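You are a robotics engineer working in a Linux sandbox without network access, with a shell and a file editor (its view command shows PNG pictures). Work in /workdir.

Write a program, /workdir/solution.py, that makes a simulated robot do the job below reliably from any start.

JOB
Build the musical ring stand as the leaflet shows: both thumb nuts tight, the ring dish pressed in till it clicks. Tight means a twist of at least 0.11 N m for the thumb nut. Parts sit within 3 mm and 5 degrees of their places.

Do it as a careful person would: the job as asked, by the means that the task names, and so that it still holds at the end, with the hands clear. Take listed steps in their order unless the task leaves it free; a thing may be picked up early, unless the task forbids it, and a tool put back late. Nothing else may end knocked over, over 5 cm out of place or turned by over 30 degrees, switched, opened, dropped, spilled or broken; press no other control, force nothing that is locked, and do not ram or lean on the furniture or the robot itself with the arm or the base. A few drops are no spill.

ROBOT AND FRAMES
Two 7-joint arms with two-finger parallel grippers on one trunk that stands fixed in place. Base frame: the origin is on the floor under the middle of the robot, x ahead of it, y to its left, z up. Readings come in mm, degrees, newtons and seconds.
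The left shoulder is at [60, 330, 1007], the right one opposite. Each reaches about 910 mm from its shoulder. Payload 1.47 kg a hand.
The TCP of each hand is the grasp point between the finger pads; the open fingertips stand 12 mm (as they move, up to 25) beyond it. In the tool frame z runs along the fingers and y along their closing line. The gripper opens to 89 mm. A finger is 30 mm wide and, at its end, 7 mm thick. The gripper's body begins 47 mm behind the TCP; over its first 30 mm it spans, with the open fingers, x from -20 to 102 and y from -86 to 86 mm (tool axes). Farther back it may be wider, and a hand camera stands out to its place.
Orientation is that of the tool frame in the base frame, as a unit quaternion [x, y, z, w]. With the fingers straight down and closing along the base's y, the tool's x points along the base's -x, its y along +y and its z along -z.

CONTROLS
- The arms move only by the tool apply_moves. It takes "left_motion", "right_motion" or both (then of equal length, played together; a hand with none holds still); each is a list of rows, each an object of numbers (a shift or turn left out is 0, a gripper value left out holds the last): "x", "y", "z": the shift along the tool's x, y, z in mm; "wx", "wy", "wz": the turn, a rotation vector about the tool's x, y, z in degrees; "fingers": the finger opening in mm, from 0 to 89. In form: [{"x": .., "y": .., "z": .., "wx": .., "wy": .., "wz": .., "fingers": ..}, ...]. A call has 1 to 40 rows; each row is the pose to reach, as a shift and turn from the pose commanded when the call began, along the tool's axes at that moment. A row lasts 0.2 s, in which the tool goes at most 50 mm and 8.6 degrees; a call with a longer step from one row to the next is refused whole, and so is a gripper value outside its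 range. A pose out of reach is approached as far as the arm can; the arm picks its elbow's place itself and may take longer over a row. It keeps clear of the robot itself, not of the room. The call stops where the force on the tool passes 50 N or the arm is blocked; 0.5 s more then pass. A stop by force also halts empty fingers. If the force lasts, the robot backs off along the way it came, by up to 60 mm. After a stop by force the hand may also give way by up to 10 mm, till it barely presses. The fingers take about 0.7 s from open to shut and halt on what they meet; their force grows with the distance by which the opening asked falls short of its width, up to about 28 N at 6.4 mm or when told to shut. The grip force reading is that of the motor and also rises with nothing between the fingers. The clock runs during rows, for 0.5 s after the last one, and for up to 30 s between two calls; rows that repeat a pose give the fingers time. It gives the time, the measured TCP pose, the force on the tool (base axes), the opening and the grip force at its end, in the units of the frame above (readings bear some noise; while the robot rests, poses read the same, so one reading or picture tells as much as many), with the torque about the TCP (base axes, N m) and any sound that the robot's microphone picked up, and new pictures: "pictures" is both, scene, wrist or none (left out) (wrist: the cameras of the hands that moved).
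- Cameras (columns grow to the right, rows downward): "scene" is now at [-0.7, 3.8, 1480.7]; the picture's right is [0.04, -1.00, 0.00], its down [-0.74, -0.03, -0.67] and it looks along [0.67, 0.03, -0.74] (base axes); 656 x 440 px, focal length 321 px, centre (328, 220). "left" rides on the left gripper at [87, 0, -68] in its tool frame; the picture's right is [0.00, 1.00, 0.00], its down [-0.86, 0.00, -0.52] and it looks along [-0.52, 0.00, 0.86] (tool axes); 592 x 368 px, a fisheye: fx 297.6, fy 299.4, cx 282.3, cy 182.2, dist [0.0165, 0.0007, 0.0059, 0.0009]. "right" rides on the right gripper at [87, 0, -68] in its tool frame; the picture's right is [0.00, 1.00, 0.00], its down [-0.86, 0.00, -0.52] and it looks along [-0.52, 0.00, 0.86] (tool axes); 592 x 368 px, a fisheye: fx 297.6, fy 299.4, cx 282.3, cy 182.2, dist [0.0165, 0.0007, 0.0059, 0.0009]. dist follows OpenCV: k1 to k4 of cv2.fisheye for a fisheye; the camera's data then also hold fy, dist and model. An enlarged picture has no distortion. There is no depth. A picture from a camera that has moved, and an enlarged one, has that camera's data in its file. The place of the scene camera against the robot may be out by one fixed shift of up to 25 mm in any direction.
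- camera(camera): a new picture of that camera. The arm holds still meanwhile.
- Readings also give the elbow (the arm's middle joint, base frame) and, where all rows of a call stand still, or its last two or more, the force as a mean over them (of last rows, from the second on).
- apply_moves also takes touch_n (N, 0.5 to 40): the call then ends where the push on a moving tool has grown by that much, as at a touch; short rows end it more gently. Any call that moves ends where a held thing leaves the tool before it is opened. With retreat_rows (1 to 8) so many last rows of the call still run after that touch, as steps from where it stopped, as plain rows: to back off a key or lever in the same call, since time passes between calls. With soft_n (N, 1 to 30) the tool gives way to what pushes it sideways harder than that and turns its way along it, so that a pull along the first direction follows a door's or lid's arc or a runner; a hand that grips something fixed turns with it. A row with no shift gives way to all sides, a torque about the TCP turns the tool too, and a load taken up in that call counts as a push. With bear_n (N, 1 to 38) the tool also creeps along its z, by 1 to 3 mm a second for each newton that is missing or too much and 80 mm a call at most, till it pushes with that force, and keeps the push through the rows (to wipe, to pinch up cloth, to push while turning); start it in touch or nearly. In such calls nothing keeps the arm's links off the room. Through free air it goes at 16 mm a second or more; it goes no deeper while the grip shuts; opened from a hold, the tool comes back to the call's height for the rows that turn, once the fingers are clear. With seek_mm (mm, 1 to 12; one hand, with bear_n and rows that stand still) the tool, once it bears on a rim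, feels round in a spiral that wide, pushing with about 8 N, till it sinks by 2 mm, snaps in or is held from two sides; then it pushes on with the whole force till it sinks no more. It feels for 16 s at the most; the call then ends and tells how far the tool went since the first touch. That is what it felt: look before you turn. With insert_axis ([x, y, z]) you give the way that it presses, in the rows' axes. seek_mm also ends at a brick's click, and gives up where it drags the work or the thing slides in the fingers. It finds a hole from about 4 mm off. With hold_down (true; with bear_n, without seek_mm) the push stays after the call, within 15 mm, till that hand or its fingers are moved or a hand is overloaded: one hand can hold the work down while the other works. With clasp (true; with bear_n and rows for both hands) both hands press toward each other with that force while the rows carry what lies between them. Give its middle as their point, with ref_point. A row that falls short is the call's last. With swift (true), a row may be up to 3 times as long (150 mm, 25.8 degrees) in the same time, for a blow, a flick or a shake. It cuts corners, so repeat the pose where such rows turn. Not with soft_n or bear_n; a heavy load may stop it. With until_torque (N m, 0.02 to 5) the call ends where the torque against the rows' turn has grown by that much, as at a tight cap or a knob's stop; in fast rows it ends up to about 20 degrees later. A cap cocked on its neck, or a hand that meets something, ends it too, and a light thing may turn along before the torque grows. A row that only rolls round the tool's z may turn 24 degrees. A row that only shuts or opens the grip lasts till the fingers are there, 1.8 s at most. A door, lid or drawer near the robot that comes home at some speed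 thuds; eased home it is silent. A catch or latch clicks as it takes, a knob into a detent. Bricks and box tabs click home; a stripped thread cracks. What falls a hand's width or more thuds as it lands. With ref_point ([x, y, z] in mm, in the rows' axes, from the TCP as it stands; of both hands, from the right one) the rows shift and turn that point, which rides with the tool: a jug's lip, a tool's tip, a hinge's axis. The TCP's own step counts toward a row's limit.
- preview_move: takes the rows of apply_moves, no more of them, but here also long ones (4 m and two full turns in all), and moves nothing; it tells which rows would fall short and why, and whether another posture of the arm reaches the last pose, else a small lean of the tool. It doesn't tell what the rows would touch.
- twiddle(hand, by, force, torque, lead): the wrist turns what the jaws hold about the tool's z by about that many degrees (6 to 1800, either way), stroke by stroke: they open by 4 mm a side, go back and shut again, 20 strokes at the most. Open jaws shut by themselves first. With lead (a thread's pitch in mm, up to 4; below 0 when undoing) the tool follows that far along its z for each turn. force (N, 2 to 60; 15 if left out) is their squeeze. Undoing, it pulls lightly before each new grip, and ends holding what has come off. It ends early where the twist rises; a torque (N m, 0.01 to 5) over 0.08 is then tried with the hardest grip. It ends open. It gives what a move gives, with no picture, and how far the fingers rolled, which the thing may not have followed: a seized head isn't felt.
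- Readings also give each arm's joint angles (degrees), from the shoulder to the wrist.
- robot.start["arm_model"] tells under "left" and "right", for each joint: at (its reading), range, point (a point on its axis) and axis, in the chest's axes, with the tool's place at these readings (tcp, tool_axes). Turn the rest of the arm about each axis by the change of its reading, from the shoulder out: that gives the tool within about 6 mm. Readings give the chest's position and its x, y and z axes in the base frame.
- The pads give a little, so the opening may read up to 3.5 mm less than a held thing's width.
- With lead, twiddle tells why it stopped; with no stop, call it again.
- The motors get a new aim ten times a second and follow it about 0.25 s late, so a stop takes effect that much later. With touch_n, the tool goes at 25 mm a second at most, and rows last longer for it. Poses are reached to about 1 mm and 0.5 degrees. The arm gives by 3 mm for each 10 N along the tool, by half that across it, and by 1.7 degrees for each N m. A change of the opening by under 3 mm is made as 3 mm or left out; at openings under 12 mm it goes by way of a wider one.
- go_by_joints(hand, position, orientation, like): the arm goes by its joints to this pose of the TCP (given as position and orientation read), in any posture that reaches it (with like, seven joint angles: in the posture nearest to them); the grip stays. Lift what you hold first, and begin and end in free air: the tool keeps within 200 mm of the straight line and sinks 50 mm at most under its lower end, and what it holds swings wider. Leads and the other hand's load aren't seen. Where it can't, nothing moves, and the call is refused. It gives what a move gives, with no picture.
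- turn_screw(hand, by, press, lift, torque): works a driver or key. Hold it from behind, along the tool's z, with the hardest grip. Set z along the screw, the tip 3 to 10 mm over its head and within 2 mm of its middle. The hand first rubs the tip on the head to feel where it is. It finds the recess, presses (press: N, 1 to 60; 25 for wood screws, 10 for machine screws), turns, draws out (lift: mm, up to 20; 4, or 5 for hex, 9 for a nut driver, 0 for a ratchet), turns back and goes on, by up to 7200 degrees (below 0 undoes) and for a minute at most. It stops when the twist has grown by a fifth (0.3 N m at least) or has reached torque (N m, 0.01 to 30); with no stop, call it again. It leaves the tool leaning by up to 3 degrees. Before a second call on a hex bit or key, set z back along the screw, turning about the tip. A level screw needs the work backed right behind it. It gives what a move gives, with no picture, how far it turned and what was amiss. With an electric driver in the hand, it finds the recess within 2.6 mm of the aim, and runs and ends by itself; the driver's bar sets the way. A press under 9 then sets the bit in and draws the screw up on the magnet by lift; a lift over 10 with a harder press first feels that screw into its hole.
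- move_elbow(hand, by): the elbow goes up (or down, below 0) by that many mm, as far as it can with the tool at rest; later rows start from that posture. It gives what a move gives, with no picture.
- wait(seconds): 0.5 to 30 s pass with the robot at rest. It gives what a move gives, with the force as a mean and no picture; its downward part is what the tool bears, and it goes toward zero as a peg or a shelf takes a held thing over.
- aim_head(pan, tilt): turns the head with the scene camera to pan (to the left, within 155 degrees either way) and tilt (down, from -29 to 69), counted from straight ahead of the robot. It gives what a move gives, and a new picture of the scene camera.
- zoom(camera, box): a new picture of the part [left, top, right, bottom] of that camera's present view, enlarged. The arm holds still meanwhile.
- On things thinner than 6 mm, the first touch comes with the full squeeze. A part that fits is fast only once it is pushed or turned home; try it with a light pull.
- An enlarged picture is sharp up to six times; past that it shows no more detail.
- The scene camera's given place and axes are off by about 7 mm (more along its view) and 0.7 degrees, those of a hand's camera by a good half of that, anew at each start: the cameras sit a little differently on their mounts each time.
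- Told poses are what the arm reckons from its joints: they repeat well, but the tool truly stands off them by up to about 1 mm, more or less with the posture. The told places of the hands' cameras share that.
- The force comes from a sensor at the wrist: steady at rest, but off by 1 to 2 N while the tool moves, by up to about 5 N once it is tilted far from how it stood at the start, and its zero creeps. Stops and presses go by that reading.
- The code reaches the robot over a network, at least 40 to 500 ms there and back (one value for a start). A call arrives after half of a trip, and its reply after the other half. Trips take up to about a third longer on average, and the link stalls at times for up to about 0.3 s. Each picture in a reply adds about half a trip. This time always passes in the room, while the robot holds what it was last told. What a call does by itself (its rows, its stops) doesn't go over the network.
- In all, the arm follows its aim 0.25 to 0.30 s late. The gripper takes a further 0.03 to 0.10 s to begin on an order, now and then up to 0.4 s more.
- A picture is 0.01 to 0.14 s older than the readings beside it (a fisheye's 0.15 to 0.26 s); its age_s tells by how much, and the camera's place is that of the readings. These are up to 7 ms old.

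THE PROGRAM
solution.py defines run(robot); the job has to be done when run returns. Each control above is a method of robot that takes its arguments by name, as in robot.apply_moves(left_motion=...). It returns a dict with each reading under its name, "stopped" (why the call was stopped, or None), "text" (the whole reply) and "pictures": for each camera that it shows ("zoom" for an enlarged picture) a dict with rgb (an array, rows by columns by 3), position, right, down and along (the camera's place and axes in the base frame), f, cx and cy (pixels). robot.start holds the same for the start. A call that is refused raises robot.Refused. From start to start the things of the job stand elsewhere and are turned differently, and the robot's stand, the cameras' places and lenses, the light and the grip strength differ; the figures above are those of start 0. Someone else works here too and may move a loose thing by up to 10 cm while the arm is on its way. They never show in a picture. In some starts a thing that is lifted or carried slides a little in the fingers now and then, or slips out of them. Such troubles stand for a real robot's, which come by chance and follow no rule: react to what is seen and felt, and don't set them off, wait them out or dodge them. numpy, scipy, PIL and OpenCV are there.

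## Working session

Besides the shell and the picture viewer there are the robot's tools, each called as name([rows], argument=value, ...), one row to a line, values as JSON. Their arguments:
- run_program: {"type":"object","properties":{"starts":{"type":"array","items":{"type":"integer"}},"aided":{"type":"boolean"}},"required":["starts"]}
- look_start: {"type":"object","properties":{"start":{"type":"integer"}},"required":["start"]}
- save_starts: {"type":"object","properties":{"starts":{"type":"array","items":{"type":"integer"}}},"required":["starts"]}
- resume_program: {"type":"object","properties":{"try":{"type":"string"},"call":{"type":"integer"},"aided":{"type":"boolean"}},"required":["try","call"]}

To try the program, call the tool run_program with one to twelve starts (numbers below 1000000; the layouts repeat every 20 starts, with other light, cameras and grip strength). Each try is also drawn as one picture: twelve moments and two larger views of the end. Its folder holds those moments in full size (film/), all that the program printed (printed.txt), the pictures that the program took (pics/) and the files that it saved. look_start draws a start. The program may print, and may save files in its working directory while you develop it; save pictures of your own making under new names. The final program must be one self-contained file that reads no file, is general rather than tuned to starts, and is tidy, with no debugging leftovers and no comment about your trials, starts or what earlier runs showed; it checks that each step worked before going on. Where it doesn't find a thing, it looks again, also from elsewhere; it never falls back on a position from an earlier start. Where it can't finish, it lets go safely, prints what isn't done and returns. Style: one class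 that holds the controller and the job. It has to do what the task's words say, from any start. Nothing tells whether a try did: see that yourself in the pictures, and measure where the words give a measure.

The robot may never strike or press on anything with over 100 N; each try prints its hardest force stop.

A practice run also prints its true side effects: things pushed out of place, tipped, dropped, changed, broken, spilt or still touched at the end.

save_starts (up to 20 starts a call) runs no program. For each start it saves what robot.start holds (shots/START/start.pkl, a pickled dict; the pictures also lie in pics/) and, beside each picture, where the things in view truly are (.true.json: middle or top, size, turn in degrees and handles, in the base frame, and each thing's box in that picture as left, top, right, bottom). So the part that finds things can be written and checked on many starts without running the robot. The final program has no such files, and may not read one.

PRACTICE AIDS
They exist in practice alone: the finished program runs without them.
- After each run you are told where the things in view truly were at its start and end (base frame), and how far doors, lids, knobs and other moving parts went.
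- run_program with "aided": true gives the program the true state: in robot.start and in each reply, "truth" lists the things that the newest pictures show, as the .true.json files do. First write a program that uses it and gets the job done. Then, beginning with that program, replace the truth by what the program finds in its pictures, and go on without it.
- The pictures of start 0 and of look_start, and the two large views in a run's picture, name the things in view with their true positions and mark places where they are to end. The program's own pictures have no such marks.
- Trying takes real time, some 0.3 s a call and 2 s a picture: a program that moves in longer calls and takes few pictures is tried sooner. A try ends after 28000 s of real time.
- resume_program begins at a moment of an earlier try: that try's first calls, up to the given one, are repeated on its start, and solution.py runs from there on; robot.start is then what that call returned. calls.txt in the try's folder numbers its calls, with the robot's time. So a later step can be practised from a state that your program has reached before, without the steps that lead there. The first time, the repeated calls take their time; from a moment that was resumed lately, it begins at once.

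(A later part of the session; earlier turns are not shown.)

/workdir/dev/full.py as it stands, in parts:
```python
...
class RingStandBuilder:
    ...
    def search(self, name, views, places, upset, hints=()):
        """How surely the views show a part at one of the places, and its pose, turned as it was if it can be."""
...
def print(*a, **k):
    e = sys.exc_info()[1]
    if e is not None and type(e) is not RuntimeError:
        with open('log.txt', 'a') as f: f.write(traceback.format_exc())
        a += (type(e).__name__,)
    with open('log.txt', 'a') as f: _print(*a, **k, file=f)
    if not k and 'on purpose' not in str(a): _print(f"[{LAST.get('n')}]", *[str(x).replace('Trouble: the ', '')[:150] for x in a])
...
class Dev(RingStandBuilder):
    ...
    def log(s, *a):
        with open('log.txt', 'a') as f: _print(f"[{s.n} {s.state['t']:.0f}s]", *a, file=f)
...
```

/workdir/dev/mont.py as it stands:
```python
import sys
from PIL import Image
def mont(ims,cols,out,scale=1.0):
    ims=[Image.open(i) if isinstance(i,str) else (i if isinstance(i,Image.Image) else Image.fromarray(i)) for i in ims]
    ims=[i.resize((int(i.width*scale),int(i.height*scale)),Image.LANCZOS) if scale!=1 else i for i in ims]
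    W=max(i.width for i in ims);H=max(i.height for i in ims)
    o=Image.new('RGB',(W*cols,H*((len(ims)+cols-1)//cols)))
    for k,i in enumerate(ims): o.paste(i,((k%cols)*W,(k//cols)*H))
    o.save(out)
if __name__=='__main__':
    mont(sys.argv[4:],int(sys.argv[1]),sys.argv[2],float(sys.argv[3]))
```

```bash
cd /workdir && sed -n 800,1050p dev/p5_job.py; cat dev/tail.py dev/x1.py dev/x5.py
```

```text
            under = points[norm((points - middle - aside)[:, :2], axis=1) < 10]
            tips = apply(frame(rotation=downward(yaw, tilt)), finger_plate(15.8, 0, 1, fingertip(0), 3.9))
            if len(under):
                tool = frame(np.r_[(middle + aside)[:2], under[:, 2].max()] - tips[tips[:, 2] < tips[:, 2].min() + 0.5].mean(axis=0), downward(yaw, tilt))
                free = slides & (headroom(fine, moves @ tool, shape["fine"][::2]) > 0.5) & (headroom(coarse, moves @ tool, shape["coarse"][::2]) > 8)
                scores = np.where(np.logical_and.accumulate(free.reshape(merit.shape), axis=1), merit, -np.inf)[:, 1:]
                options.append((scores.max() - norm(aside) / 3 - tilt / 4, tool, shifts[:, 1:].reshape(-1, 4, 4)[scores.argmax()]))
        best = (-np.inf,)
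        for (score, tool, shift), hand in itertools.product(options, HANDS):
            if score > best[0]:
                joints, strain = solve(self.arms[hand], np.array([tool, shift @ tool, hovering(tool)]))
                if arm_headroom(heights, self.arms[hand], joints).min() > 0:
                    best = max(best, (score - 10 * strain.max(), hand, tool, shift), key=lambda option: option[0])
        return best[1:]

    def drag(self, name):
        """Slides a part that can't be grasped into the open, with the fingertips on it. Tells whether there was a way."""
        planned, way = self.loose[name], self.way_to_drag(name)
        if not way:
            return False
        hand, tool, shift = way
        self.hover(hand, name, tool, 40)
        tool = frame(apply(self.loose[name], model(name)["middle"]) - apply(planned, model(name)["middle"])) @ tool
        self.follow(hand, [raised(tool, 30)], hold=2, fingers=0)
        if self.lower(hand, tool) < 8:
            self.follow(hand, [self.aim[hand]], hold=3, bear_n=7)
            self.follow(hand, [shift @ self.aim[hand]], step=4, hold=2, bear_n=7)
        self.aim[hand] = self.tool(hand)
        self.follow(hand, [raised(self.aim[hand], 50)], step=15)
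        self.last_seen[name] = shift @ self.loose.pop(name)
        self.lost.add(name)
        if not self.hunt(name, apply(self.last_seen[name], model(name)["middle"])):
            raise RuntimeError(f"the {name} is not to be seen")
        return True

    # The job

    def reach_to(self, poses):
        """How far poses lie from the farther shoulder."""
        return np.max([norm(poses[..., :2, 3] - arm["point"][0][:2], axis=-1) for arm in self.arms.values()], axis=0)

    def place_plinth(self):
        """Brings the plinth to where both arms can work on it with room about it, after clearing small parts from there."""
        self.put_back()
        now = self.loose["plinth"]
        small = [name for name in SMALL if name in self.loose]
        goals = np.array([now] + [flat(x, y, TABLE, heading(now) + yaw) for yaw in range(-90, 90, 15)
                                  for x in range(400, 700, 12) for y in range(-150, 151, 12)])
        base = np.mgrid[-75:76:6, -60:61:6, :1].reshape(3, -1).T
        margins = ((goals[:, None, :2, 3] + base[:, :2] @ goals[:, :2, :2].transpose(0, 2, 1)) - self.table_corner).min(axis=(1, 2))
        fixed = self.height_map("plinth", *small)
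        free = (margins > 12) & (headroom(widened(fixed, 14), goals, base) > -1)
        free[0] = is_resting(model("plinth"), now)
        goals, margins, reach = goals[free], margins[free], self.reach_to(goals[free])
        blocking = {name: headroom(widened(self.height_map(*(set(self.loose) - {name})), 36), goals, base) < -1 for name in small}
        stays = (goals == now).all(axis=(1, 2))
        costs = (0.3 * np.maximum(reach, 585) + np.maximum(reach, 620) - 0.3 * np.minimum(margins, 100) - 20 * stays
                 + 0.03 * norm(goals[:, :2, 3] - now[:2, 3], axis=1) - 8 * goals[:, :3, 0] @ now[:3, 0]
                 + sum(blocked * ~stays * (5 if "nut" in name else 25) for name, blocked in blocking.items())
                 + sum(7 * (headroom(widened(fixed, gap), goals, base) < -1) for gap in (25, 40, 60)))
        best = costs.argmin()
        if stays[best]:
            return
        reserved = apply(goals[best], box(-100, 100, -85, 85, 0, 0))
        for name in small:
            if blocking[name][best]:
                self.put_aside(name, reserved)
        self.set_down(self.bring("plinth", goals[best][None], rise=60))

    def open_seats(self, name):
        """The places in the plinth's frame where a part may still go, in each of its turns."""
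        seats, yaws, _ = SEATS[kind_of(name)]
        taken = [pose[:2, 3] for other, pose in self.seated.items() if kind_of(other) == kind_of(name)]
        return np.array([seat @ flat(0, 0, 0, yaw) for seat in seats for yaw in yaws
                         if all(norm(seat[:2, 3] - spot) > 10 for spot in taken)])

    def tool_at(self, seat):
        """The pose of the tool that puts the held part on a seat."""
        return self.loose["plinth"] @ seat @ inv(self.held["pose"])

    def line_up(self, seat, height):
        """Brings the held part to a height straight over its seat, going by both hands' cameras."""
        hand = self.held["hand"]
        for _ in range(4):
            if not self.gauge_held(*self.stereo(hand, self.held["name"])):
                raise RuntimeError(f"the {self.held['name']} does not sit in the fingers as it should")
            goal = raised(self.tool_at(seat), height)
            shift, swing = gap_between(self.aim[hand], goal)
            level = raised(goal, max(0, self.aim[hand][2, 3] - goal[2, 3]))
            self.follow(hand, [level, level, goal], step=25, hold=2)
            if shift < 2 and swing < 1.5:
                return
        raise RuntimeError(f"the {self.held['name']} does not come to rest over its place")

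    def build_in(self, name):
        """Puts a part in its place, makes it fast if it is a nut or the dish, and checks how it sits."""
        if name in self.seated:
            for hand in HANDS:
                self.park(hand)
        else:
            self.seated[name], self.worker = self.put_in(name), self.held["hand"]
            self.let_go(self.worker, self.held["width"])
        if name not in self.fast and kind_of(name) in ("nut", "dish"):
            (self.press_home if name == "dish" else self.screw_down)(self.worker, name)
            self.fast.add(name)
            self.let_go(self.worker, 21)
        self.inspect(self.worker, name)

    def put_in(self, name):
        """Takes a part to a seat and lowers it into that, a little to the side after each landing on a rim."""
        if kind_of(name) == "nut" and name in self.loose and self.loose[name][2, 2] < -0.7:
            self.topple(name)
        entry, plinth = SEATS[kind_of(name)][2], self.loose["plinth"]
        seat = inv(plinth) @ self.bring(name, plinth @ self.open_seats(name), rise=entry + 25)
        hand = self.held["hand"]
        self.park(other_hand(hand))
        self.travel(hand, raised(self.tool_at(seat), self.looks_of("plinth")["corners"][:, 2].max() + 12 - seat[2, 3]))
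        for x, y in FEELING:
            self.line_up(seat @ flat(x, y, 0), entry + 4)
            goal = self.tool_at(seat @ flat(x, y, 0))
            if self.lower(hand, goal, 8) < np.clip(entry / 2, 2.3, 6):
                return seat
            self.follow(hand, [raised(self.aim[hand], goal[2, 3] + entry + 4 - self.aim[hand][2, 3])], step=10, hold=2)
        raise RuntimeError(f"the {name} does not go in")

    def over(self, hand, name, height, opening):
        """The pose of an upright tool, turned as it is now, with its fingertips at a height of a part's axis."""
        return frame(apply(self.parts()[name], (height + fingertip(opening)) * Z), downward(heading(self.aim[hand]) + 180))

    def press_home(self, hand, name):
        """Presses on the dish at both sides of its cone, a little harder each time, till it clicks."""
        self.park(hand)
        self.travel(hand, self.over(hand, name, 135, 27), fingers=27)
        self.inspect(hand, name, 5)
        self.follow(hand, [self.over(hand, name, 128, 27)], hold=2)
        idle = self.state[hand + "_ft_force"][2]
        if self.lower(hand, self.over(hand, name, 79, 27), 5) > 5:
            raise RuntimeError("the fingers do not get down to the dish")
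        for _ in range(14):
            self.follow(hand, [raised(self.aim[hand], -2)], hold=1)
            if any(sound in str(self.state["heard"]) for sound in ("snap", "click")):
                return self.follow(hand, [self.over(hand, name, 100, 27)], step=6)
            if self.state[hand + "_ft_force"][2] - idle > 34:
                break
        raise RuntimeError("the dish does not click")

    def regrip_nut(self, hand, name):
        """Opens the fingers, winds the wrist back, measures the nut and takes it again. Gives the idle twist."""
        arm = self.arms[hand]
        self.grip(hand, 21 + GAPE)
        self.roll(hand, -135 - self.state[hand + "_joint angles"][6] * (arm["axis"][6] @ arm["tool"][:3, 2]))
        view = self.look(hand, "plinth", 8)
        pose, share = fit(model(name), self.parts()[name], [self.screened(view, name)], (0, 0, 2, 0, 0, 0), 2)
        if share < 0.3:
            self.lose(name, "is not on its stud")
        self.seated[name] = inv(self.loose["plinth"]) @ pose
        self.follow(hand, [self.over(hand, name, 19, 21)], step=10, hold=3)
        idle = self.state[hand + "_ft_torque"][2]
        self.grip(hand, 0)
        return idle

    def screw_down(self, hand, name):
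        """Runs a nut down its stud and tightens it, pressing all the while so that the plinth can't turn along."""
        self.travel(hand, self.over(hand, name, 40, 21), fingers=21 + GAPE)
        for _ in range(24):
            self.regrip_nut(hand, name)
            self.follow(hand, [raised(self.aim[hand], -1.7)])
            if not self.roll(hand, 270, 15, until_torque=0.09) and self.seated[name][2, 3] < PLINTH_TOP + EAR + 1.6:
                if self.tighten(hand, self.regrip_nut(hand, name)):
                    return
        raise RuntimeError(f"the {name} does not get tight")

    def tighten(self, hand, idle):
        """Turns the gripped nut by small steps. Tells whether it took the twist that makes it tight."""
        self.follow(hand, [raised(self.aim[hand], -2.3)], hold=1)
        peak = 0.0
        for _ in range(30):
            self.roll(hand, 2)
            now = self.state[hand + "_ft_torque"][2] - idle
            peak = max(peak, now)
            if now >= TWIST or now < peak - 0.03 > 0.1:
                return True
        return False

    def inspect(self, hand, name, tolerance=2.8):
        """Checks that a part shows in its place, and not clearly better somewhere near it."""
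        views = self.stereo(hand, name)[1]
        seat = self.parts()[name]
        in_place = fit(model(name), seat, views, np.full(6, 0.5), 1.2)[1]
        pose, share = fit(model(name), seat, views, (2, 2, 3, 2, 2, 2), 3)
        shift, swing = gap_between(*(place @ frame(model(name)["middle"]) for place in (seat, pose)))
        if max(share, in_place) < 0.4 or share > in_place + 0.13 and (shift > tolerance or swing > 4.5):
            self.lose(name, "does not sit in its place")

    def get_ready(self):
        """Turns the hands so that their fingers show against the table, and calibrates the cameras."""
        for hand in ("right", "left"):
            self.swing_to(hand, camera_over(600, 220 * HANDS[hand], 420, 50))
        for hand, side in HANDS.items():
            for x, y in ((600, 220), (650, 300), (560, 150), (650, 150)):
                self.follow(hand, [camera_over(x, y * side, 420, 50)], hold=2)
                if self.calibrate(hand):
                    break
            else:
                raise RuntimeError(f"the {hand} camera does not show its fingers")

    def lift_hands(self):
        """Raises both hands clear of the work, with nothing in them but a part that was picked up."""
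        for hand in HANDS:
            if not self.holds(hand) and self.state[hand + "_opening"] < 89 - GAPE:
                self.grip(hand, self.state[hand + "_opening"] + GAPE)
            self.follow(hand, [raised(self.aim[hand], max(0, TABLE + 200 - self.aim[hand][2, 3]))], step=20)

    def persist(self, step, *arguments):
        """Does a step. After a mishap it looks over the table anew, each time from elsewhere, and tries again."""
        for attempt in range(ATTEMPTS):
            try:
                if attempt:
                    self.lift_hands()
                if attempt % 2 == 0:
                    self.put_back()
                if not self.held and (attempt or not self.loose):
                    self.survey(turn(Z, 140 * attempt) @ X * 40 * min(attempt, 1))
                return step(*arguments)
            except self.mishaps as mishap:
                print(f"Trouble: {mishap}.")
        raise RuntimeError("too many mishaps")

    def stand_clear(self):
        """Puts down what is still held and takes both hands away."""
        for step in (self.lift_hands, self.put_back, *(functools.partial(self.park, hand) for hand in HANDS)):
            try:
                step()
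            except self.mishaps as mishap:
                print(f"Trouble: {mishap}.")

    def build(self):
        remaining = list(ORDER)
        try:
            self.get_ready()
            self.persist(self.place_plinth)
            while remaining:
                self.persist(self.build_in, remaining[0])
                remaining.pop(0)
            print("The ring stand is built: both nuts are tight and the dish has clicked in.")
        except self.mishaps as mishap:
            print(f"Giving up: {mishap}. Not done: {', '.join(remaining)}.")
        self.stand_clear()


# ---- development only ----
import pickle, os, time, traceback, sys
np.set_printoptions(precision=2, suppress=True, linewidth=170)
_fit, _locate = fit, locate
LAST = {}
_print = print
def print(*a, **k):
    e = sys.exc_info()[1]
    if e is not None and type(e) is not RuntimeError:
        with open('log.txt', 'a') as f: f.write(traceback.format_exc())
        a += (type(e).__name__,)
    with open('log.txt', 'a') as f: _print(*a, **k, file=f)
    if not k and 'on purpose' not in str(a): _print(f"[{LAST.get('n')}]", *[str(x).replace('Trouble: the ', '')[:150] for x in a])
def fit(shape, pose, views, spread, reach=4.0, axes=None):
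    out = _fit(shape, pose, views, spread, reach, axes)
    LAST['fit'] = (shape, out[0], views, out[1], pose)
    return out
def locate(shape, pose, views, spread, axes):
    out = _locate(shape, pose, views, spread, axes)
    LAST['fit'] = (shape, out[0], views, out[1], pose)
    return out
_recognise = recognise
def recognise(kind, views, *a):
    out = _recognise(kind, views, *a); LAST['rec'] = (views, out)
    return out
def things(t):
    if isinstance(t, dict): return [t] if 'centre' in t and 'name' in t else [x for v in t.values() for x in things(v)]
    return [x for v in t for x in things(v)] if isinstance(t, (list, tuple)) else []
class Dev(RingStandBuilder):
    n = 0; pics = 0; verbose = True
    def log(s, *a):
        with open('log.txt', 'a') as f: _print(f"[{s.n} {s.state['t']:.0f}s]", *a, file=f)
    def call(s, control, **kw):
        r = super().call(control, **kw); s.n += 1; LAST['n'] = s.n
        if control == 'zoom':
            s.raw = r['pictures']['zoom']['rgb']
        elif r.get('stopped') or control in ('twiddle',) or r.get('heard') or 'bear_n' in kw:
            h = kw.get('hand') or ('left' if 'left_motion' in kw else 'right')
            extra = {k: (v[:70] if k == 'stopped' else v) for k, v in r.items() if not k.startswith(('left', 'right', 'chest', 'head', 'pictures', 'text', 'truth', 'stopped in')) and k != 't' and v is not None}
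            if ('changed by as much' in str(r.get('stopped')) or 'torque grew' in str(r.get('stopped'))) and len(extra) == 1: return r
            s.log(' ', control, h, str(extra)[:400], 'F', r.get(h + '_ft_force'), 'T', r.get(h + '_ft_torque'), 'w', r.get(h + '_opening'))
        return r
    def picture(s, *a):
        v = super().picture(*a); v['rgb'] = s.raw; v['n'] = s.n
        if not hasattr(s, 'offline'):
            d = {k: getattr(s, k) for k in ('aim', 'mounts', 'whites', 'loose', 'seated', 'held', 'table_corner', 'lost', 'fast', 'last_seen')}
            d['state'] = {k: x for k, x in s.state.items() if k.endswith(('opening', 'position', 'orientation', 'angles'))}
            with open('snaps.pkl', 'ab') as f: pickle.dump((s.n, a[0], d), f)
        return v
    def draw(s, tag, views, items):
        ims = []
        for v in views:
            im = np.ascontiguousarray(v['rgb'][:, :, ::-1])
            for name, pose in items:
                for u, w in visible_edges(s.looks_of(name), pose, s.screened(v, name))[1]:
                    cv2.circle(im, (int(u * 16), int(w * 16)), 10, (255, 255, 0), -1, cv2.LINE_AA, 4)
            ims.append(im)
        cv2.imwrite(f"o{s.n:04d}_{tag.replace(' ', '')}.jpg", np.hstack(ims), [cv2.IMWRITE_JPEG_QUALITY, 88])
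    def stereo(s, hand, name):
        r = super().stereo(hand, name); s.views = r[1]; s.pshare = LAST['fit'][3]; s.pdiff = untwist(inv(LAST['fit'][4]) @ LAST['fit'][1])
        return r
    def gauge_held(s, tool, views):
        before = s.held['pose']; name = s.held['name']; ok = super().gauge_held(tool, views)
        c = before @ s.held['grasp']['contact']; mono = sys._getframe(1).f_code.co_name in ('look_at_held', 'stereo')
        s.log('  gauge', name, len(views), f"share {LAST['fit'][3]:.2f}", 'mono' if mono else f"plinth {s.pshare:.2f} {s.pdiff[[0, 1, 2, 5]]}", 'inhand', untwist(inv(c) @ s.held['pose'] @ s.held['grasp']['contact']))
        s.draw('gauge' + name, views, ([] if mono else [('plinth', s.loose['plinth'])]) + [(name, tool @ s.held['pose'])])
        return ok
    def hunt(s, name, spot):
        t0 = time.process_time(); LAST.pop('rec', None); ok = super().hunt(name, spot)
        if 'rec' in LAST:
            views, (sure, pose) = LAST['rec']
            s.log('hunt', name, spot[:2].round(), ok, f'{sure:.2f}', apply(pose, model(name)['middle']).round(), pose[2, :3], 'seated' * (name in s.seated), f'{time.process_time() - t0:.0f}s')
            s.draw('hunt' + name, views, [(name, pose)])
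            tru = [(t['name'], t['centre'], t.get('size')) for t in things(s.state.get('truth')) if norm(np.array(t['centre'][:2]) - spot[:2]) < 170 and name.rstrip(' 1234').split()[-1] in t['name']]
            s.log('  truth', tru)
            pickle.dump(dict(name=name, spot=spot, calls=[v['n'] for v in views], pose=pose, sure=sure, truth=tru, surroundings=np.uint8(s.surroundings > TABLE)), open(f'h{s.n:04d}.pkl', 'wb'))
        return ok
    def detect(s, name, views):
        ok = super().detect(name, views)
        if not ok or s.seated: s.log('  detect', name, ok, round(LAST['rec'][1][0], 2), LAST['rec'][1][1][:3, 3])
        return ok
    def inspect(s, hand, name, *a):
        try: super().inspect(hand, name, *a)
        finally:
            s.log('  inspect', name, f"{LAST['fit'][3]:.2f}", untwist(inv(LAST['fit'][4]) @ LAST['fit'][1]))
            s.draw('inspect' + name, s.views, [('plinth', s.loose['plinth']), (name, LAST['fit'][1])])
    def refine(s, name, view):
        before = s.loose[name]; ok = super().refine(name, view); s.rshare = LAST['fit'][3]
        if name != 'plinth' or not ok or sys._getframe(2).f_code.co_name in ('take', 'set_down'):
            s.log('  look', name, ok, f'{s.rshare:.2f}', np.array(gap_between(before, s.loose[name])))
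            s.draw('look' + name, [view], [(name, s.loose[name])])
        return ok
    def route(s, name, *a, **k):
        t0 = time.time(); p = super().route(name, *a, **k)
        if p is None: s.log('route', name, None)
        else:
            tl = lambda P: np.array([*P[:3, 3], np.degrees(np.arctan2(P[1, 0], P[0, 0])), np.degrees(np.arcsin(np.clip(P[2, 0], -1, 1)))]).round()
            s.log('route', name, p[0], 'pick', tl(s.loose[name] @ p[1]['pose']), 'place', tl(p[2] @ p[1]['pose']), 'w', p[1]['width'], p[3] and getattr(p[3], 'func', p[3]).__name__, *([tl(p[2] @ p[3].args[0]['pose'])] if hasattr(p[3], 'args') else []), f'{time.time() - t0:.1f}s')
        return p
    def way_to_drag(s, name):
        t0 = time.process_time(); w = super().way_to_drag(name)
        s.log('drag', name, apply(s.loose[name], model(name)['middle']).round(), w and (w[0], w[1][:3, 3].round(), w[1][2, :3].round(2), w[2][:2, 3].round()), f'{time.process_time() - t0:.0f}s'); return w
    def build_in(s, name):
        super().build_in(name); s.save(name)
    def put_in(s, name):
        if name in ('cover', 'dish'): s.save('pre' + name)
        return super().put_in(name)
    def lower(s, hand, goal, force=4.0):
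        d = super().lower(hand, goal, force); s.log('  lower', round(d, 1), s.state[hand + '_ft_force']); return d
    def grip(s, hand, opening):
        super().grip(hand, opening)
        if opening == 0 and sys._getframe(1).f_code.co_name == 'close_on': s.log('  grip', s.state[hand + '_opening'], s.state[hand + '_finger_force'], s.state[hand + '_ft_force'], untwist(inv(sys._getframe(1).f_locals['tool']) @ s.tool(hand))[:3])
    def swing_to(s, hand, pose):
        if s.loose: s.log('  swing', hand, s.state[hand + '_joint angles'], pose[:3, 3], getattr(s, 'last_short', None))
        super().swing_to(hand, pose)
    def calibrate(s, hand):
        try: return super().calibrate(hand)
        finally: s.log('cal', hand, f"{LAST['fit'][3]:.2f}", untwist(inv(MOUNT) @ s.mounts[hand]))
    def regrip_nut(s, hand, name):
        r = super().regrip_nut(hand, name); print(f" z{s.seated[name][2, 3]:.1f}", end=''); return r
    def roll(s, hand, angle, *a, **k):
        r = super().roll(hand, angle, *a, **k)
        if angle == 2: print(f" T{s.state[hand + '_ft_torque'][2]:.2f}/F{s.state[hand + '_ft_force'][2]:.0f}", end='')
        return r
    def play(s, hand, steps, *a, **k):
        goal = s.aim[hand] @ twist(steps[-1]); ok = super().play(hand, steps, *a, **k)
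        if not ok and not k: s.log('  short', hand, goal[:3, 3], s.tool(hand)[:3, 3], np.array(gap_between(goal, s.tool(hand))), s.state[hand + '_joint angles'], str(s.state['stopped'])[:150])
        return ok
    def overview(s, *a):
        v = super().overview(*a); s.views = (getattr(s, 'views', []) + [v])[-4:]; LAST['survey'] = s.views; return v
    def survey(s, offset):
        t0 = time.process_time(); first = not s.loose; super().survey(offset)
        if first: s.save('survey')
        s.draw('survey', LAST['survey'], list(s.parts().items()))
        s.log('survey', f'{time.process_time() - t0:.0f}s', s.missing(), s.table_corner, {n: p[:2, 3].round().tolist() for n, p in s.loose.items() if n in LOOSE})
    KEEP = ('aim', 'lenses', 'mounts', 'whites', 'table_corner', 'surroundings', 'loose', 'seated', 'held', 'arms', 'n')
    def save(s, tag):
        d = {k: getattr(s, k) for k in s.__dict__ if k not in ('robot', 'views', 'raw', 'state', 'mishaps')}
        d['state'] = {k: v for k, v in s.state.items() if k != 'pictures'}
        pickle.dump(d, open(f"s{s.n:04d}_{tag.replace(' ', '')}.pkl", 'wb')); s.log('=== saved', tag)
    @classmethod
    def load(c, robot, path):
        s = c.__new__(c); s.__dict__.update(lost=set(), fast=set(), last_seen={}, mapped=True); s.__dict__.update(pickle.load(open(path, 'rb'))); s.robot = robot
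        s.mishaps = (RuntimeError, ValueError, LookupError, robot.Refused); s.grasps = {kind: [dict(grasp) for grasp in grasps] for kind, grasps in GRASPS.items()}
        return s
def run(robot):
    Dev(robot).build()
ATTEMPTS = 5
class Dropper(Dev):
    def drop(s, hand, way, k):
        held = s.held; s.quota[held['name']] -= 1
        if k: s.follow(hand, way[:k])
        s.held = None
        s.follow(hand, way[k:k + 2], fingers=min(89, held['width'] + 16)); s.held = held
        s.lose(held['name'], f'was dropped on purpose at {k}/{len(way)}')
    def travel(s, hand, goal, fingers=None):
        if s.holds(hand) and s.quota.get(s.held['name']) and s.rng.random() < 0.85:
            way = s.way_to(hand, goal, round(s.state[hand + '_opening'])); way = [way[0], *way, way[-1], goal]
            u = s.rng.random(); n = len(way) - 2
            s.drop(hand, way, n - s.rng.integers(0, 4) if u < s.late or s.held['name'] in ('cover', 'dish') else s.rng.integers(1, 4) if u < 0.8 else s.rng.integers(1, n))
        super().travel(hand, goal, fingers)
def run(robot):
    b = Dropper(robot); b.late = 0.35; b.quota = {'long pane 1': 1, 'long pane 2': 1, 'short pane 1': 1, 'short pane 2': 1, 'cover': 1}
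    b.rng = np.random.default_rng(int(abs(robot.start['right_position'][1]) * 10) + 1)
    try: b.get_ready(); b.persist(b.place_plinth); b.save('plinth')
    except RuntimeError: return print('FAILED plinth')
    for n in ORDER:
        if 'nut' in n: continue
        try: b.persist(b.build_in, n)
        except RuntimeError:
            print('FAILED', n); b.save('failed' + n)
            if 'pane' not in n: break
            break
    b.stand_clear(); print('END')
```

```bash
cd /workdir && ls runs | tail -12; grep -n "cover" runs/033_start29/log.txt | head -60 | cut -c1-220
```

```text
031_start19
031_start20
031_start23
031_start36
032_start21
032_start27
032_start29
032_start35
033_start21
033_start27
033_start29
033_start35
4:[27 47s] survey 23s [] [ 364. -468.] {'plinth': [671.0, -3.0], 'cover': [788.0, 203.0], 'pane holder': [470.0, 240.0], 'pillar holder': [665.0, -266.0], 'movement': [478.0, -44.0], 'nut 1': [430.0, -193.0], 'nut 2': [7
66:[211 390s] survey 16s [] [ 364. -468.] {'cover': [788.0, 203.0], 'pane holder': [470.0, 240.0], 'pillar holder': [665.0, -266.0], 'nut 1': [430.0, -193.0], 'nut 2': [732.0, -245.0], 'dish': [543.0, -316.0], 'plinth': 
89:[284 542s] survey 14s [] [ 364. -468.] {'cover': [788.0, 203.0], 'pane holder': [470.0, 240.0], 'pillar holder': [665.0, -266.0], 'nut 1': [430.0, -193.0], 'nut 2': [732.0, -245.0], 'dish': [543.0, -316.0], 'plinth': 
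108:[359 715s] survey 15s [] [ 364. -468.] {'cover': [788.0, 203.0], 'pane holder': [470.0, 240.0], 'pillar holder': [665.0, -266.0], 'nut 1': [430.0, -193.0], 'nut 2': [732.0, -245.0], 'dish': [543.0, -316.0], 'plinth':
118:[384 768s] === saved precover
119:[384 768s] route cover left pick [790. 204. 778.  37.  15.] place [548.  -3. 852.  20.  15.] w 27.6 None 0.4s
120:[386 774s]   look cover True 0.99 [1.54 0.01]
122:Trouble: the cover was dropped on purpose at 7/12.
123:[414 834s] hunt cover [560.  35.] True 1.34 [641.  98. 757.] [ 0.   -0.2   0.98]  14s
124:[414 834s]   truth [('wooden cover', [639.0, 97.0, 762.0], [146.0, 116.0, 22.0])]
125:[414 834s] survey 16s [] [ 364. -468.] {'pane holder': [470.0, 240.0], 'pillar holder': [665.0, -266.0], 'nut 1': [430.0, -193.0], 'nut 2': [732.0, -245.0], 'dish': [543.0, -316.0], 'plinth': [545.0, -4.0], 'cover': 
126:[414 834s] === saved precover
127:[414 834s] route cover left pick [642. 103. 785.  51. -11.] place [545.  -4. 850.  65.   0.] w 27.6 None 0.4s
128:[416 853s]   look cover True 0.94 [0.95 0.41]
130:[424 864s]   gauge cover 1 share 0.95 mono inhand [ 0.43  0.04 -0.23  0.13  0.36 -0.05]
131:[424 864s]   gauge cover 2 share 0.87 plinth 0.76 [-0.36 -0.42  0.15  0.01] inhand [-0.    0.1   0.12  0.07 -0.24  0.03]
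132:[427 867s]   gauge cover 1 share 0.96 mono inhand [-0.   -0.11 -0.13 -0.07  0.22 -0.02]
133:[427 867s]   gauge cover 2 share 0.89 plinth 0.75 [-0.1  -0.15  0.4  -0.03] inhand [-0.    0.07  0.09  0.05 -0.19  0.02]
135:[435 879s]   inspect cover 0.32 [-0.31  1.39  2.83 -3.44  1.31 -0.68]
136:Trouble: the cover does not sit in its place.
137:[456 930s] hunt cover [548. -27.] True 1.31 [545.  -7. 831.] [-0.05  0.06  1.  ]  16s
138:[456 930s]   truth [('wooden cover', [545.0, -7.0, 833.0], [146.0, 116.0, 22.0])]
139:[456 930s] survey 17s [] [ 364. -468.] {'pane holder': [470.0, 240.0], 'pillar holder': [665.0, -266.0], 'nut 1': [430.0, -193.0], 'nut 2': [732.0, -245.0], 'dish': [543.0, -316.0], 'plinth': [545.0, -7.0], 'cover': 
140:[456 930s] === saved precover
141:[456 930s] route cover right pick [546.  -8. 857. 110.   4.] place [545.  -7. 852. -70.   0.] w 27.6 None 0.8s
143:[462 966s]   look cover True 0.95 [0.44 0.03]
145:[471 982s]   gauge cover 1 share 0.92 mono inhand [0.8  0.11 0.38 0.29 0.13 0.07]
146:[471 982s]   gauge cover 2 share 0.83 plinth 0.81 [ 0.69 -1.46 -1.99  0.21] inhand [ 0.   -0.08  0.09 -0.13 -0.08 -0.02]
147:[474 985s]   gauge cover 1 share 0.93 mono inhand [-0.16  0.03  0.01  0.04  0.09 -0.11]
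148:[474 985s]   gauge cover 2 share 0.83 plinth 0.76 [ 0.62 -1.11 -1.71  0.08] inhand [ 0.01 -0.04  0.06 -0.07 -0.08  0.  ]
150:[479 992s]   gauge cover 1 share 0.93 mono inhand [-0.03  0.04 -0.09  0.06  0.28  0.  ]
151:[479 992s]   gauge cover 2 share 0.84 plinth 0.76 [ 0.77 -0.94 -1.77  0.05] inhand [ 0.02 -0.04  0.07 -0.06 -0.11  0.  ]
153:[484 999s]   gauge cover 1 share 0.92 mono inhand [-0.02  0.07 -0.09  0.07  0.11 -0.  ]
154:[484 999s]   gauge cover 2 share 0.83 plinth 0.77 [ 0.71 -0.87 -1.76  0.08] inhand [ 0.01 -0.05  0.07 -0.07 -0.1   0.01]
156:[492 1010s]   inspect cover 0.81 [ 0.91  1.72  4.71  6.49 -0.5  -0.76]
157:Trouble: the cover does not sit in its place.
158:[513 1066s] hunt cover [554.  16.] True 1.34 [544.  -3. 828.] [0.01 0.11 0.99]  13s
159:[513 1066s]   truth [('wooden cover', [543.0, -2.0, 833.0], [146.0, 116.0, 22.0])]
160:[513 1066s] survey 15s [] [ 364. -468.] {'pane holder': [470.0, 240.0], 'pillar holder': [665.0, -266.0], 'nut 1': [430.0, -193.0], 'nut 2': [732.0, -245.0], 'dish': [543.0, -316.0], 'plinth': [544.0, -1.0], 'cover':
161:[513 1066s] === saved precover
162:[513 1066s] route cover right pick [545.   0. 855. -71.   6.] place [544.  -1. 851. -70.   0.] w 27.6 None 0.4s
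163:[517 1090s]   look cover True 0.93 [2.07 0.18]
165:[525 1100s]   gauge cover 1 share 0.96 mono inhand [-0.04  0.02 -0.26 -0.02  0.18 -0.35]
166:[525 1100s]   gauge cover 2 share 0.84 plinth 0.76 [-0.86  0.99 -1.65  0.05] inhand [ 0.02 -0.05  0.06 -0.06 -0.11  0.01]
167:[528 1103s]   gauge cover 1 share 0.95 mono inhand [-0.02  0.05 -0.06  0.07  0.12  0.  ]
168:[528 1103s]   gauge cover 2 share 0.83 plinth 0.75 [-0.79  1.04 -1.46  0.04] inhand [ 0.02 -0.04  0.07 -0.05 -0.11  0.01]
170:[533 1110s]   gauge cover 1 share 0.94 mono inhand [ 0.01  0.03 -0.11 -0.11  0.32  0.03]
171:[533 1110s]   gauge cover 2 share 0.83 plinth 0.78 [-0.73  0.97 -1.61  0.04] inhand [ 0.   -0.05  0.07 -0.07 -0.1   0.  ]
173:[541 1120s]   inspect cover 0.79 [-0.08  0.08 -0.22  0.13  0.05  0.04]
174:[541 1120s] === saved cover
```

```bash
cd /workdir && sed -n 126,175p runs/033_start29/log.txt | cut -c1-200 | grep -n "lower\|stopped\|short"; cd runs/033_start29; python3 ../../dev/mont.py 1 /tmp/m.png 0.9 o0427_gaugecover.jpg o0435_inspectcover.jpg 2>&1 | tail -1; ls | grep -i cover
```

```text
9:[430 874s]   lower 4.7 [-0.8, 1.3, 8.6]
24:[476 991s]   lower 9.7 [0.2, 0.2, -0.4]
27:[481 997s]   lower 10.0 [-0.5, 0.0, -0.2]
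30:[487 1005s]   lower 4.3 [-0.1, 0.4, 9.3]
44:[530 1109s]   lower 9.8 [-0.3, -0.1, -0.3]
47:[536 1117s]   lower -1.6 [0.0, -0.7, 0.3]
o0386_lookcover.jpg
o0414_huntcover.jpg
o0416_lookcover.jpg
o0424_gaugecover.jpg
o0427_gaugecover.jpg
o0435_inspectcover.jpg
o0456_huntcover.jpg
o0462_lookcover.jpg
o0471_gaugecover.jpg
o0474_gaugecover.jpg
o0479_gaugecover.jpg
o0484_gaugecover.jpg
o0492_inspectcover.jpg
o0513_huntcover.jpg
o0517_lookcover.jpg
o0525_gaugecover.jpg
o0528_gaugecover.jpg
o0533_gaugecover.jpg
o0541_inspectcover.jpg
s0384_precover.pkl
s0414_precover.pkl
s0456_precover.pkl
s0513_precover.pkl
s0541_cover.pkl
```

View /tmp/m.png

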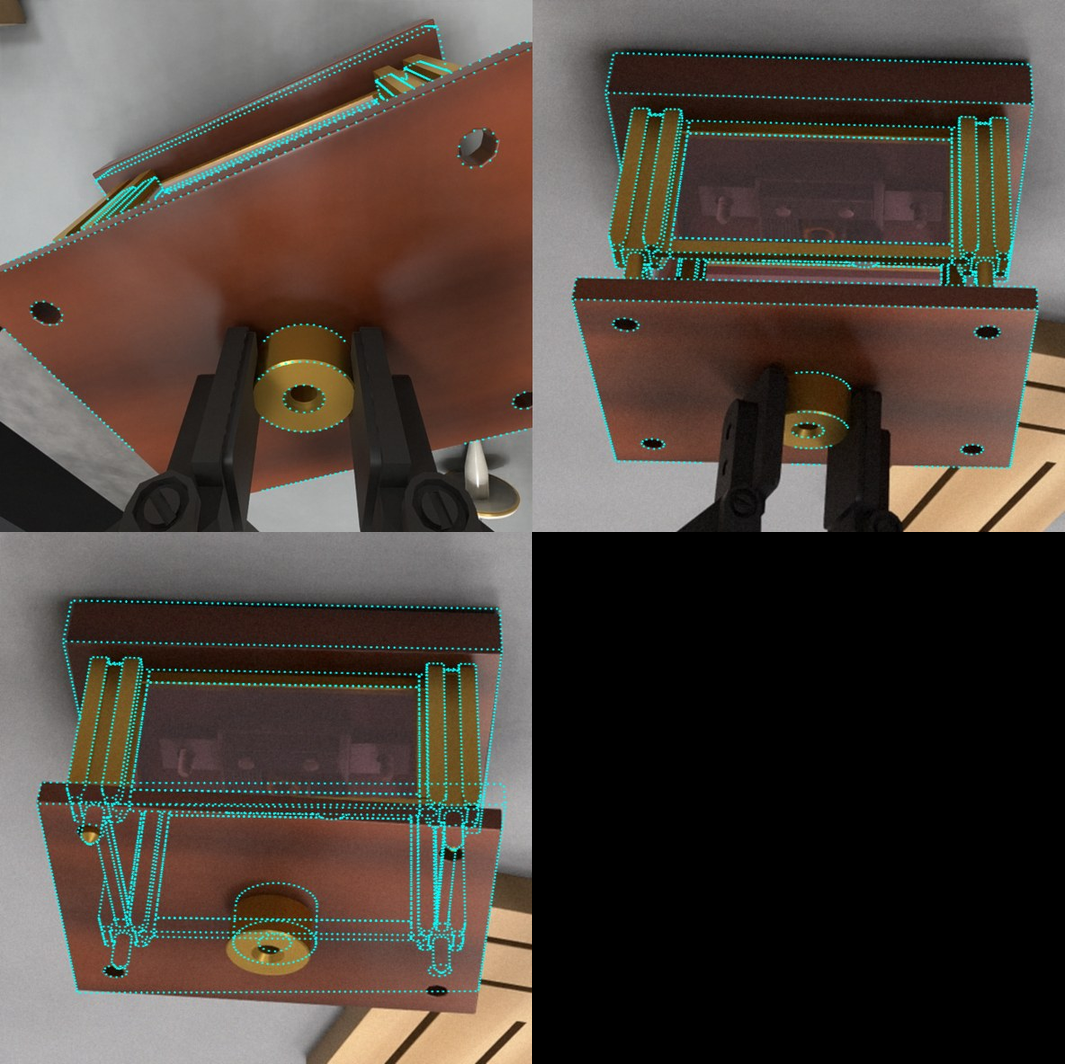

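```bash
cd /workdir && cat > /tmp/lw.py <<'E'
import re,glob,collections
d=collections.defaultdict(list)
for f in sorted(glob.glob('runs/0[23]*/log.txt')):
    run=f.split('/')[1]
    if int(run[:3])<29: continue
    last=None; seq=collections.defaultdict(list)
    for l in open(f):
        m=re.search(r'gauge ([a-z ]+?)( \d)? (\d) share',l)
        if m: last=(m.group(1),m.group(3),l)
        m=re.search(r'  lower (-?[\d.]+) \[.*, (-?[\d.]+)\]',l)
        if m and last and last[1]=='2':
            seq[last[0]].append(f"{float(m.group(1)):.1f}"+(f"({float(m.group(2)):.0f})" if abs(float(m.group(2)))>2 else ''))
            if last[0]=='cover':
                mm=re.search(r'plinth [\d.]+ \[(.*?)\]',last[2]); seq['cover'][-1]+='['+','.join(mm.group(1).split()[:3])+']'
            last=None
    for k,v in seq.items(): d[k].append((run[:3]+':'+run.split('start')[1],v))
for k in ('cover',):
    for r,v in d[k]: print(k,r,' '.join(v))
for k in d:
    if k!='cover': print(k,' | '.join(' '.join(v) for r,v in d[k]))
E
python3 /tmp/lw.py
```

```text
cover 030:110 0.6(3)[0.06,0.12,2.05]
cover 030:112 10.5[-0.53,-0.7,-0.65] 10.3[-0.69,-0.66,-0.6] 10.4[-0.67,-0.64,-0.71] 10.3[-0.98,-0.83,-0.66] -1.3[-0.64,-1.04,-1.02]
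cover 030:113 0.3(3)[-1.07,0.98,0.83]
cover 030:114 0.8(3)[0.,-0.88,1.5]
cover 031:19 -0.3(2)[0.37,-1.24,-0.88]
cover 031:20 8.9[0.97,1.83,-0.25] 0.2(4)[0.67,1.64,-0.26]
cover 031:23 0.6(3)[-0.02,0.16,1.26]
cover 031:36 -0.1(3)[-0.25,-0.04,1.1]
cover 032:21 10.0[-0.51,0.03,-0.16] 10.3[-0.41,0.1,0.19] 10.6[-0.55,-0.06,0.16] 10.2[-0.32,-0.03,-0.06] 8.8[-0.36,-0.11,0.01] 10.2[-0.13,0.08,-0.22] -1.5[-0.19,-0.1,0.08]
cover 032:35 0.3(3)[1.92,-1.98,1.37]
cover 033:21 -0.1(3)[0.08,0.1,-0.09]
cover 033:27 -1.5[-0.69,0.67,-1.78]
cover 033:29 4.7(9)[-0.1,-0.15,0.4] 9.7[0.62,-1.11,-1.71] 10.0[0.77,-0.94,-1.77] 4.3(9)[0.71,-0.87,-1.76] 9.8[-0.79,1.04,-1.46] -1.6[-0.73,0.97,-1.61]
cover 033:35 10.5[2.94,-2.44,0.97] 0.1(4)[2.68,-2.52,1.26]
movement 0.4 | -0.3(3) | -0.5(4) | -0.3(5) | -0.7(3) | -0.1(5) | -0.1(3) | -0.3(4) | -0.4(4) | 12.3 0.1(3) | 0.7(3) | 0.1(3) | -1.1(4) | -0.3(3) | -0.6(4) | -0.1(3) | -0.5(4) | 14.0 14.7 1.6 | -0.6(4) | -0.4(3) | -0.2 | 14.0 13.8 10.8 13.7 13.7 12.2 0.9(7) | -0.4(4) | -0.4(3) | -0.5(3) | 13.5 0.3
nut -0.5(4) | 0.4(4) 0.9 | -0.7(4) -0.9(4) | -1.4 0.5(-3) | -0.9(4) 0.5(5) | -0.2(4) -0.0(4) | -0.1(3) 0.5(6) | -0.7(2) -0.9(4) | 0.9(5) -0.8(4) | -0.9(4) | -0.3(4) 0.7(4) | -0.9(4) 0.5(6) | -0.9(4) -0.3(6) | -0.4(6) 0.7 | -0.7(4) 0.6(3) | 0.8(6) -0.8(3) | -0.6(5) -0.4(4) | -0.1(-3) 0.6(6)
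pillar 0.9(5) 7.8 7.6 -0.3(4) -0.1(5) -0.9(4) | -0.6(4) -0.8(6) -0.4(4) -0.5(4) | 7.4 -0.1(4) -0.6(4) 0.3(5) -0.1(5) | 8.1 -0.1(6) -0.3(6) -0.5(5) 7.1 -0.2(6) | -0.2(4) -0.4(4) -0.4(5) -0.8(3) | 1.1(6) -0.3(6) -0.0(4) 0.1(5) | 7.4 -0.4(4) -0.5(4) 7.7 -0.4(4) 6.9 -0.3(4) | 6.9 -0.7(4) 7.6 -0.1(4) -0.4(5) -1.1(3) | 0.9(6) 7.7 -0.0(3) -0.2(5) -0.3(5) | -0.6(4) -0.3(6) -0.7(4) -0.6(4) | -0.1(6) -0.6(4) -0.7(4) -0.4(6) | 1.2(6) -0.4(3) -0.6(6) -0.4(5) | -0.3(6) -0.1(5) -0.7(4) 7.5 7.1 9.0 -0.6(4) | -0.5(3) -0.9(3) -0.4(4) -0.4(4) | -0.5(4) -0.3(6) -1.0(4) -0.4(4) | 1.0(6) -0.7(4) -0.4(4) -0.7(3) | -0.1(6) 0.3(7) 7.5 8.3 10.0 -0.0(6) 6.8 7.6 -0.6(4) | -0.0(5) 8.9 0.5(3) 7.6 -0.6(3) -0.2(5) | -0.2(4) -0.3(6) -0.7(5) -0.4(4) | 0.9(6) 7.3 -1.1(2) -0.7 -0.3(6) | -0.3(4) 0.1(6) -0.3(6) 6.8 -0.5(4) | 0.1(5) -1.6(3) 7.8 8.3 -0.1(6) 6.7 -0.6 | 0.1(6) 7.0 -0.4(3) -0.6(5) -0.7(4) | 0.9(6) 7.1 -1.3(3) 7.4 -0.9(4) -0.2(6)
long pane 0.2(4) -0.3(4) | -0.1(3) 1.0(4) | 0.3(4) 0.8(5) | 0.9(4) -0.5(2) | 0.6(5) -0.0(4) | 0.4(5) 0.8(3) | 1.6(5) 1.3(5) | 0.2(3) -0.7 | 53.9 1.3(5) 0.6(5) | 0.7(5) 1.6(6) | 0.2(4) 0.1(4) | -0.8 0.5(2) | 0.2(4) 0.5(4) | 0.4(3) -0.6(7) | 1.0(6) 1.2(5) | 53.1 1.0 | 0.3(3) -0.9(3) | -0.6(4) 0.2(3) | 1.3(4) | 0.8(5) -0.7 | -0.8(3) -0.6(4) | 0.3(3) 0.2(3) | 0.8(4) 48.4 47.6 52.6 -1.4(3)
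short pane 0.5(4) 55.2 0.8(5) | 1.0(6) 1.1(5) | 1.2(4) 0.9(5) | 0.2(3) 0.8(5) | 0.4(3) -0.5(4) | -0.0(2) | 0.3(3) -0.3(6) | 0.1(4) -0.0(3) | -0.2(4) 0.5(3) | -0.0(3) 0.5(4) | 2.4(6) 0.8(4) | 0.3(3) 0.2(4) | 0.5(3) | 0.6 0.9(4) | 0.2(3) -3.2 | -0.9(4) -0.4(3) | 0.8(5) -1.4(4)
dish 12.6 71.7(2) 71.5 3.9(2) | 3.1 | 3.5(2) | 3.5(3) | 2.9 | 3.6(11) | 3.0(10) | 2.6 | 3.6(2) | 4.3(11) | 4.5 | 4.1 | 4.1 | 2.9 | 3.1 | 4.6
```

```bash
cd /workdir/dev && cat off.py && cat ins.py | head -40; grep -n "gauge cover 2\|inspect short pane 2\|lower" ../runs/032_start21/log.txt | tail -22 | cut -c1-160
```

```text
"""offline replay of vision: b=load(run,n) ; v=view(b,run,n)"""
from full import *
import json,glob,copy,re,builtins
P=builtins.print
from PIL import Image
from mont import mont
def pic(run,n):
    run=R(run); calls=[int(l.split()[0]) for l in open(run+'/calls.txt') if l.split()[-1]=='zoom']
    pics=sorted(glob.glob(run+'/pics/*_zoom.png'),key=lambda f:int(f.split('/')[-1].split('_')[0]))
    return pics[calls.index(n)-len(calls)]
class Fake:
    Refused=KeyError
    def __init__(s,run): s.run=run; s.queue=[]
    def zoom(s,camera,box):
        f=pic(s.run,s.queue.pop(0)); p=json.load(open(f[:-3]+'json')); p['rgb']=np.array(Image.open(f).convert('RGB'))
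        return {'pictures':{'zoom':p}}
@functools.lru_cache(4)
def snaps(run):
    out={}
    with open(run+'/snaps.pkl','rb') as f:
        while True:
            try: n,h,d=pickle.load(f); out[n]=(h,d)
            except EOFError: return out
def R(run): return run if '/' in run else glob.glob(f'/workdir/runs/{run}*')[0]
def load(run,n,queue=()):
    run=R(run); saves=sorted(glob.glob(run+'/s0*.pkl')) or sorted(glob.glob('/workdir/runs/029_start101/s0*.pkl')); early=[f for f in saves if int(f.split('/')[-1][1:5])<=n] or saves[:1]
    b=Dev.load(Fake(run),early[-1]); b.offline=True
    if os.path.exists(run+'/snaps.pkl'):
        d=copy.deepcopy(snaps(run)[n][1]); st=d.pop('state'); b.__dict__.update(d); b.state.update(st)
    b.robot.queue=list(queue) or [n]; b.n=n-1
    os.makedirs('/tmp/off',exist_ok=True); os.chdir('/tmp/off')
    return b
def view(run,n):
    b=load(run,n); h=snaps(R(run))[n][0]
    return b,b.picture(h,ring(10,TABLE,600,0),0)
import sys; sys.path.insert(0,'/workdir/dev')
from sv import *
def events(run,word):
    Z_=zooms(run)
    for m in re.finditer(r'\[(\d+) \d+s\]\s+'+word+r' ([a-z]+(?: pane)?(?: \d)?) (.*)',open(R(run)+'/log.txt').read()):
        n=int(m.group(1)); zs=[z for z in Z_ if z<=n][-2:]; yield n,m.group(2),zs,m.group(3)
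if __name__=='__main__':
  for run in sys.argv[1:]:
    out=[]
    for n,name,zs,rest in events(run,'inspect'):
        b=load(run,zs[0],zs); hand=snaps(R(run))[zs[1]][0]
        if name not in b.seated: continue
        views=b.stereo(hand,name)[1]; seat=b.parts()[name]; o=[]
        for d in (0,-4):
            s=raised(seat,d)
            t=fit(model(name),s,views,(.5,.5,.5,.5,.5,.5),1.2)[1]; p,w=fit(model(name),s,views,(2,2,3,2,2,2),3); g=gap_between(s,p)
            o.append(f"{t*100:.0f}/{w*100:.0f}/{g[0]:.1f}/{g[1]:.0f}")
        out.append(name[:3]+' '+' '.join(o))
    P(run,'; '.join(out),flush=True)
282:[903 2242s]   gauge cover 2 share 0.95 plinth 0.88 [ 0.15 -0.06 -0.27 -0.09] inhand [ 0.   -0.06  0.02 -0.07 -0.05 -0.01]
284:[906 2245s]   gauge cover 2 share 0.94 plinth 0.87 [-0.51  0.03 -0.16 -0.09] inhand [ 0.01 -0.06  0.01 -0.08 -0.09 -0.01]
285:[908 2251s]   lower 10.0 [-0.6, -1.0, -0.5]
287:[911 2252s]   gauge cover 2 share 0.93 plinth 0.85 [-0.41  0.1   0.19 -0.11] inhand [ 0.02 -0.05  0.02 -0.07 -0.08 -0.01]
288:[913 2257s]   lower 10.3 [-0.8, -0.7, -0.7]
290:[916 2258s]   gauge cover 2 share 0.94 plinth 0.88 [-0.55 -0.06  0.16 -0.1 ] inhand [ 0.02 -0.08  0.02 -0.09 -0.07 -0.01]
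291:[918 2264s]   lower 10.6 [-0.4, -0.4, -0.3]
293:[921 2265s]   gauge cover 2 share 0.94 plinth 0.88 [-0.11 -0.14  0.01 -0.1 ] inhand [ 0.01 -0.07  0.03 -0.08 -0.07 -0.02]
295:[924 2268s]   gauge cover 2 share 0.94 plinth 0.86 [-0.32 -0.03 -0.06 -0.09] inhand [ 0.   -0.1   0.02 -0.11 -0.04 -0.01]
296:[926 2274s]   lower 10.2 [-1.1, -0.6, -0.6]
298:[929 2275s]   gauge cover 2 share 0.93 plinth 0.86 [-0.43  0.08  0.08 -0.09] inhand [ 0.01 -0.04  0.02 -0.05 -0.06 -0.01]
300:[932 2279s]   gauge cover 2 share 0.93 plinth 0.87 [-0.36 -0.11  0.01 -0.08] inhand [ 0.01 -0.05  0.02 -0.07 -0.06 -0.01]
301:[934 2284s]   lower 8.8 [-0.9, -0.6, -0.2]
303:[937 2285s]   gauge cover 2 share 0.95 plinth 0.86 [-0.56 -0.    0.11 -0.1 ] inhand [ 0.01 -0.07  0.01 -0.08 -0.06 -0.01]
305:[940 2289s]   gauge cover 2 share 0.95 plinth 0.88 [-0.13  0.08 -0.22 -0.13] inhand [ 0.01 -0.06  0.02 -0.07 -0.05 -0.01]
306:[942 2294s]   lower 10.2 [-1.0, -0.8, -0.1]
308:[945 2296s]   gauge cover 2 share 0.94 plinth 0.85 [-0.22 -0.16  0.07 -0.11] inhand [ 0.01 -0.07  0.01 -0.08 -0.05 -0.01]
310:[948 2299s]   gauge cover 2 share 0.93 plinth 0.85 [-0.19 -0.1   0.08 -0.11] inhand [ 0.   -0.09  0.02 -0.1  -0.05 -0.01]
311:[951 2306s]   lower -1.5 [-0.8, -0.3, -0.3]
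327:[1003 2432s]   lower -1.0 [-0.8, 0.0, 0.1]
334:[1025 2474s]   lower 4.5 [-0.8, 0.3, -0.9]
336:[1036 2498s]   lower 2.7 [-1.3, -1.0, 0.7]
```

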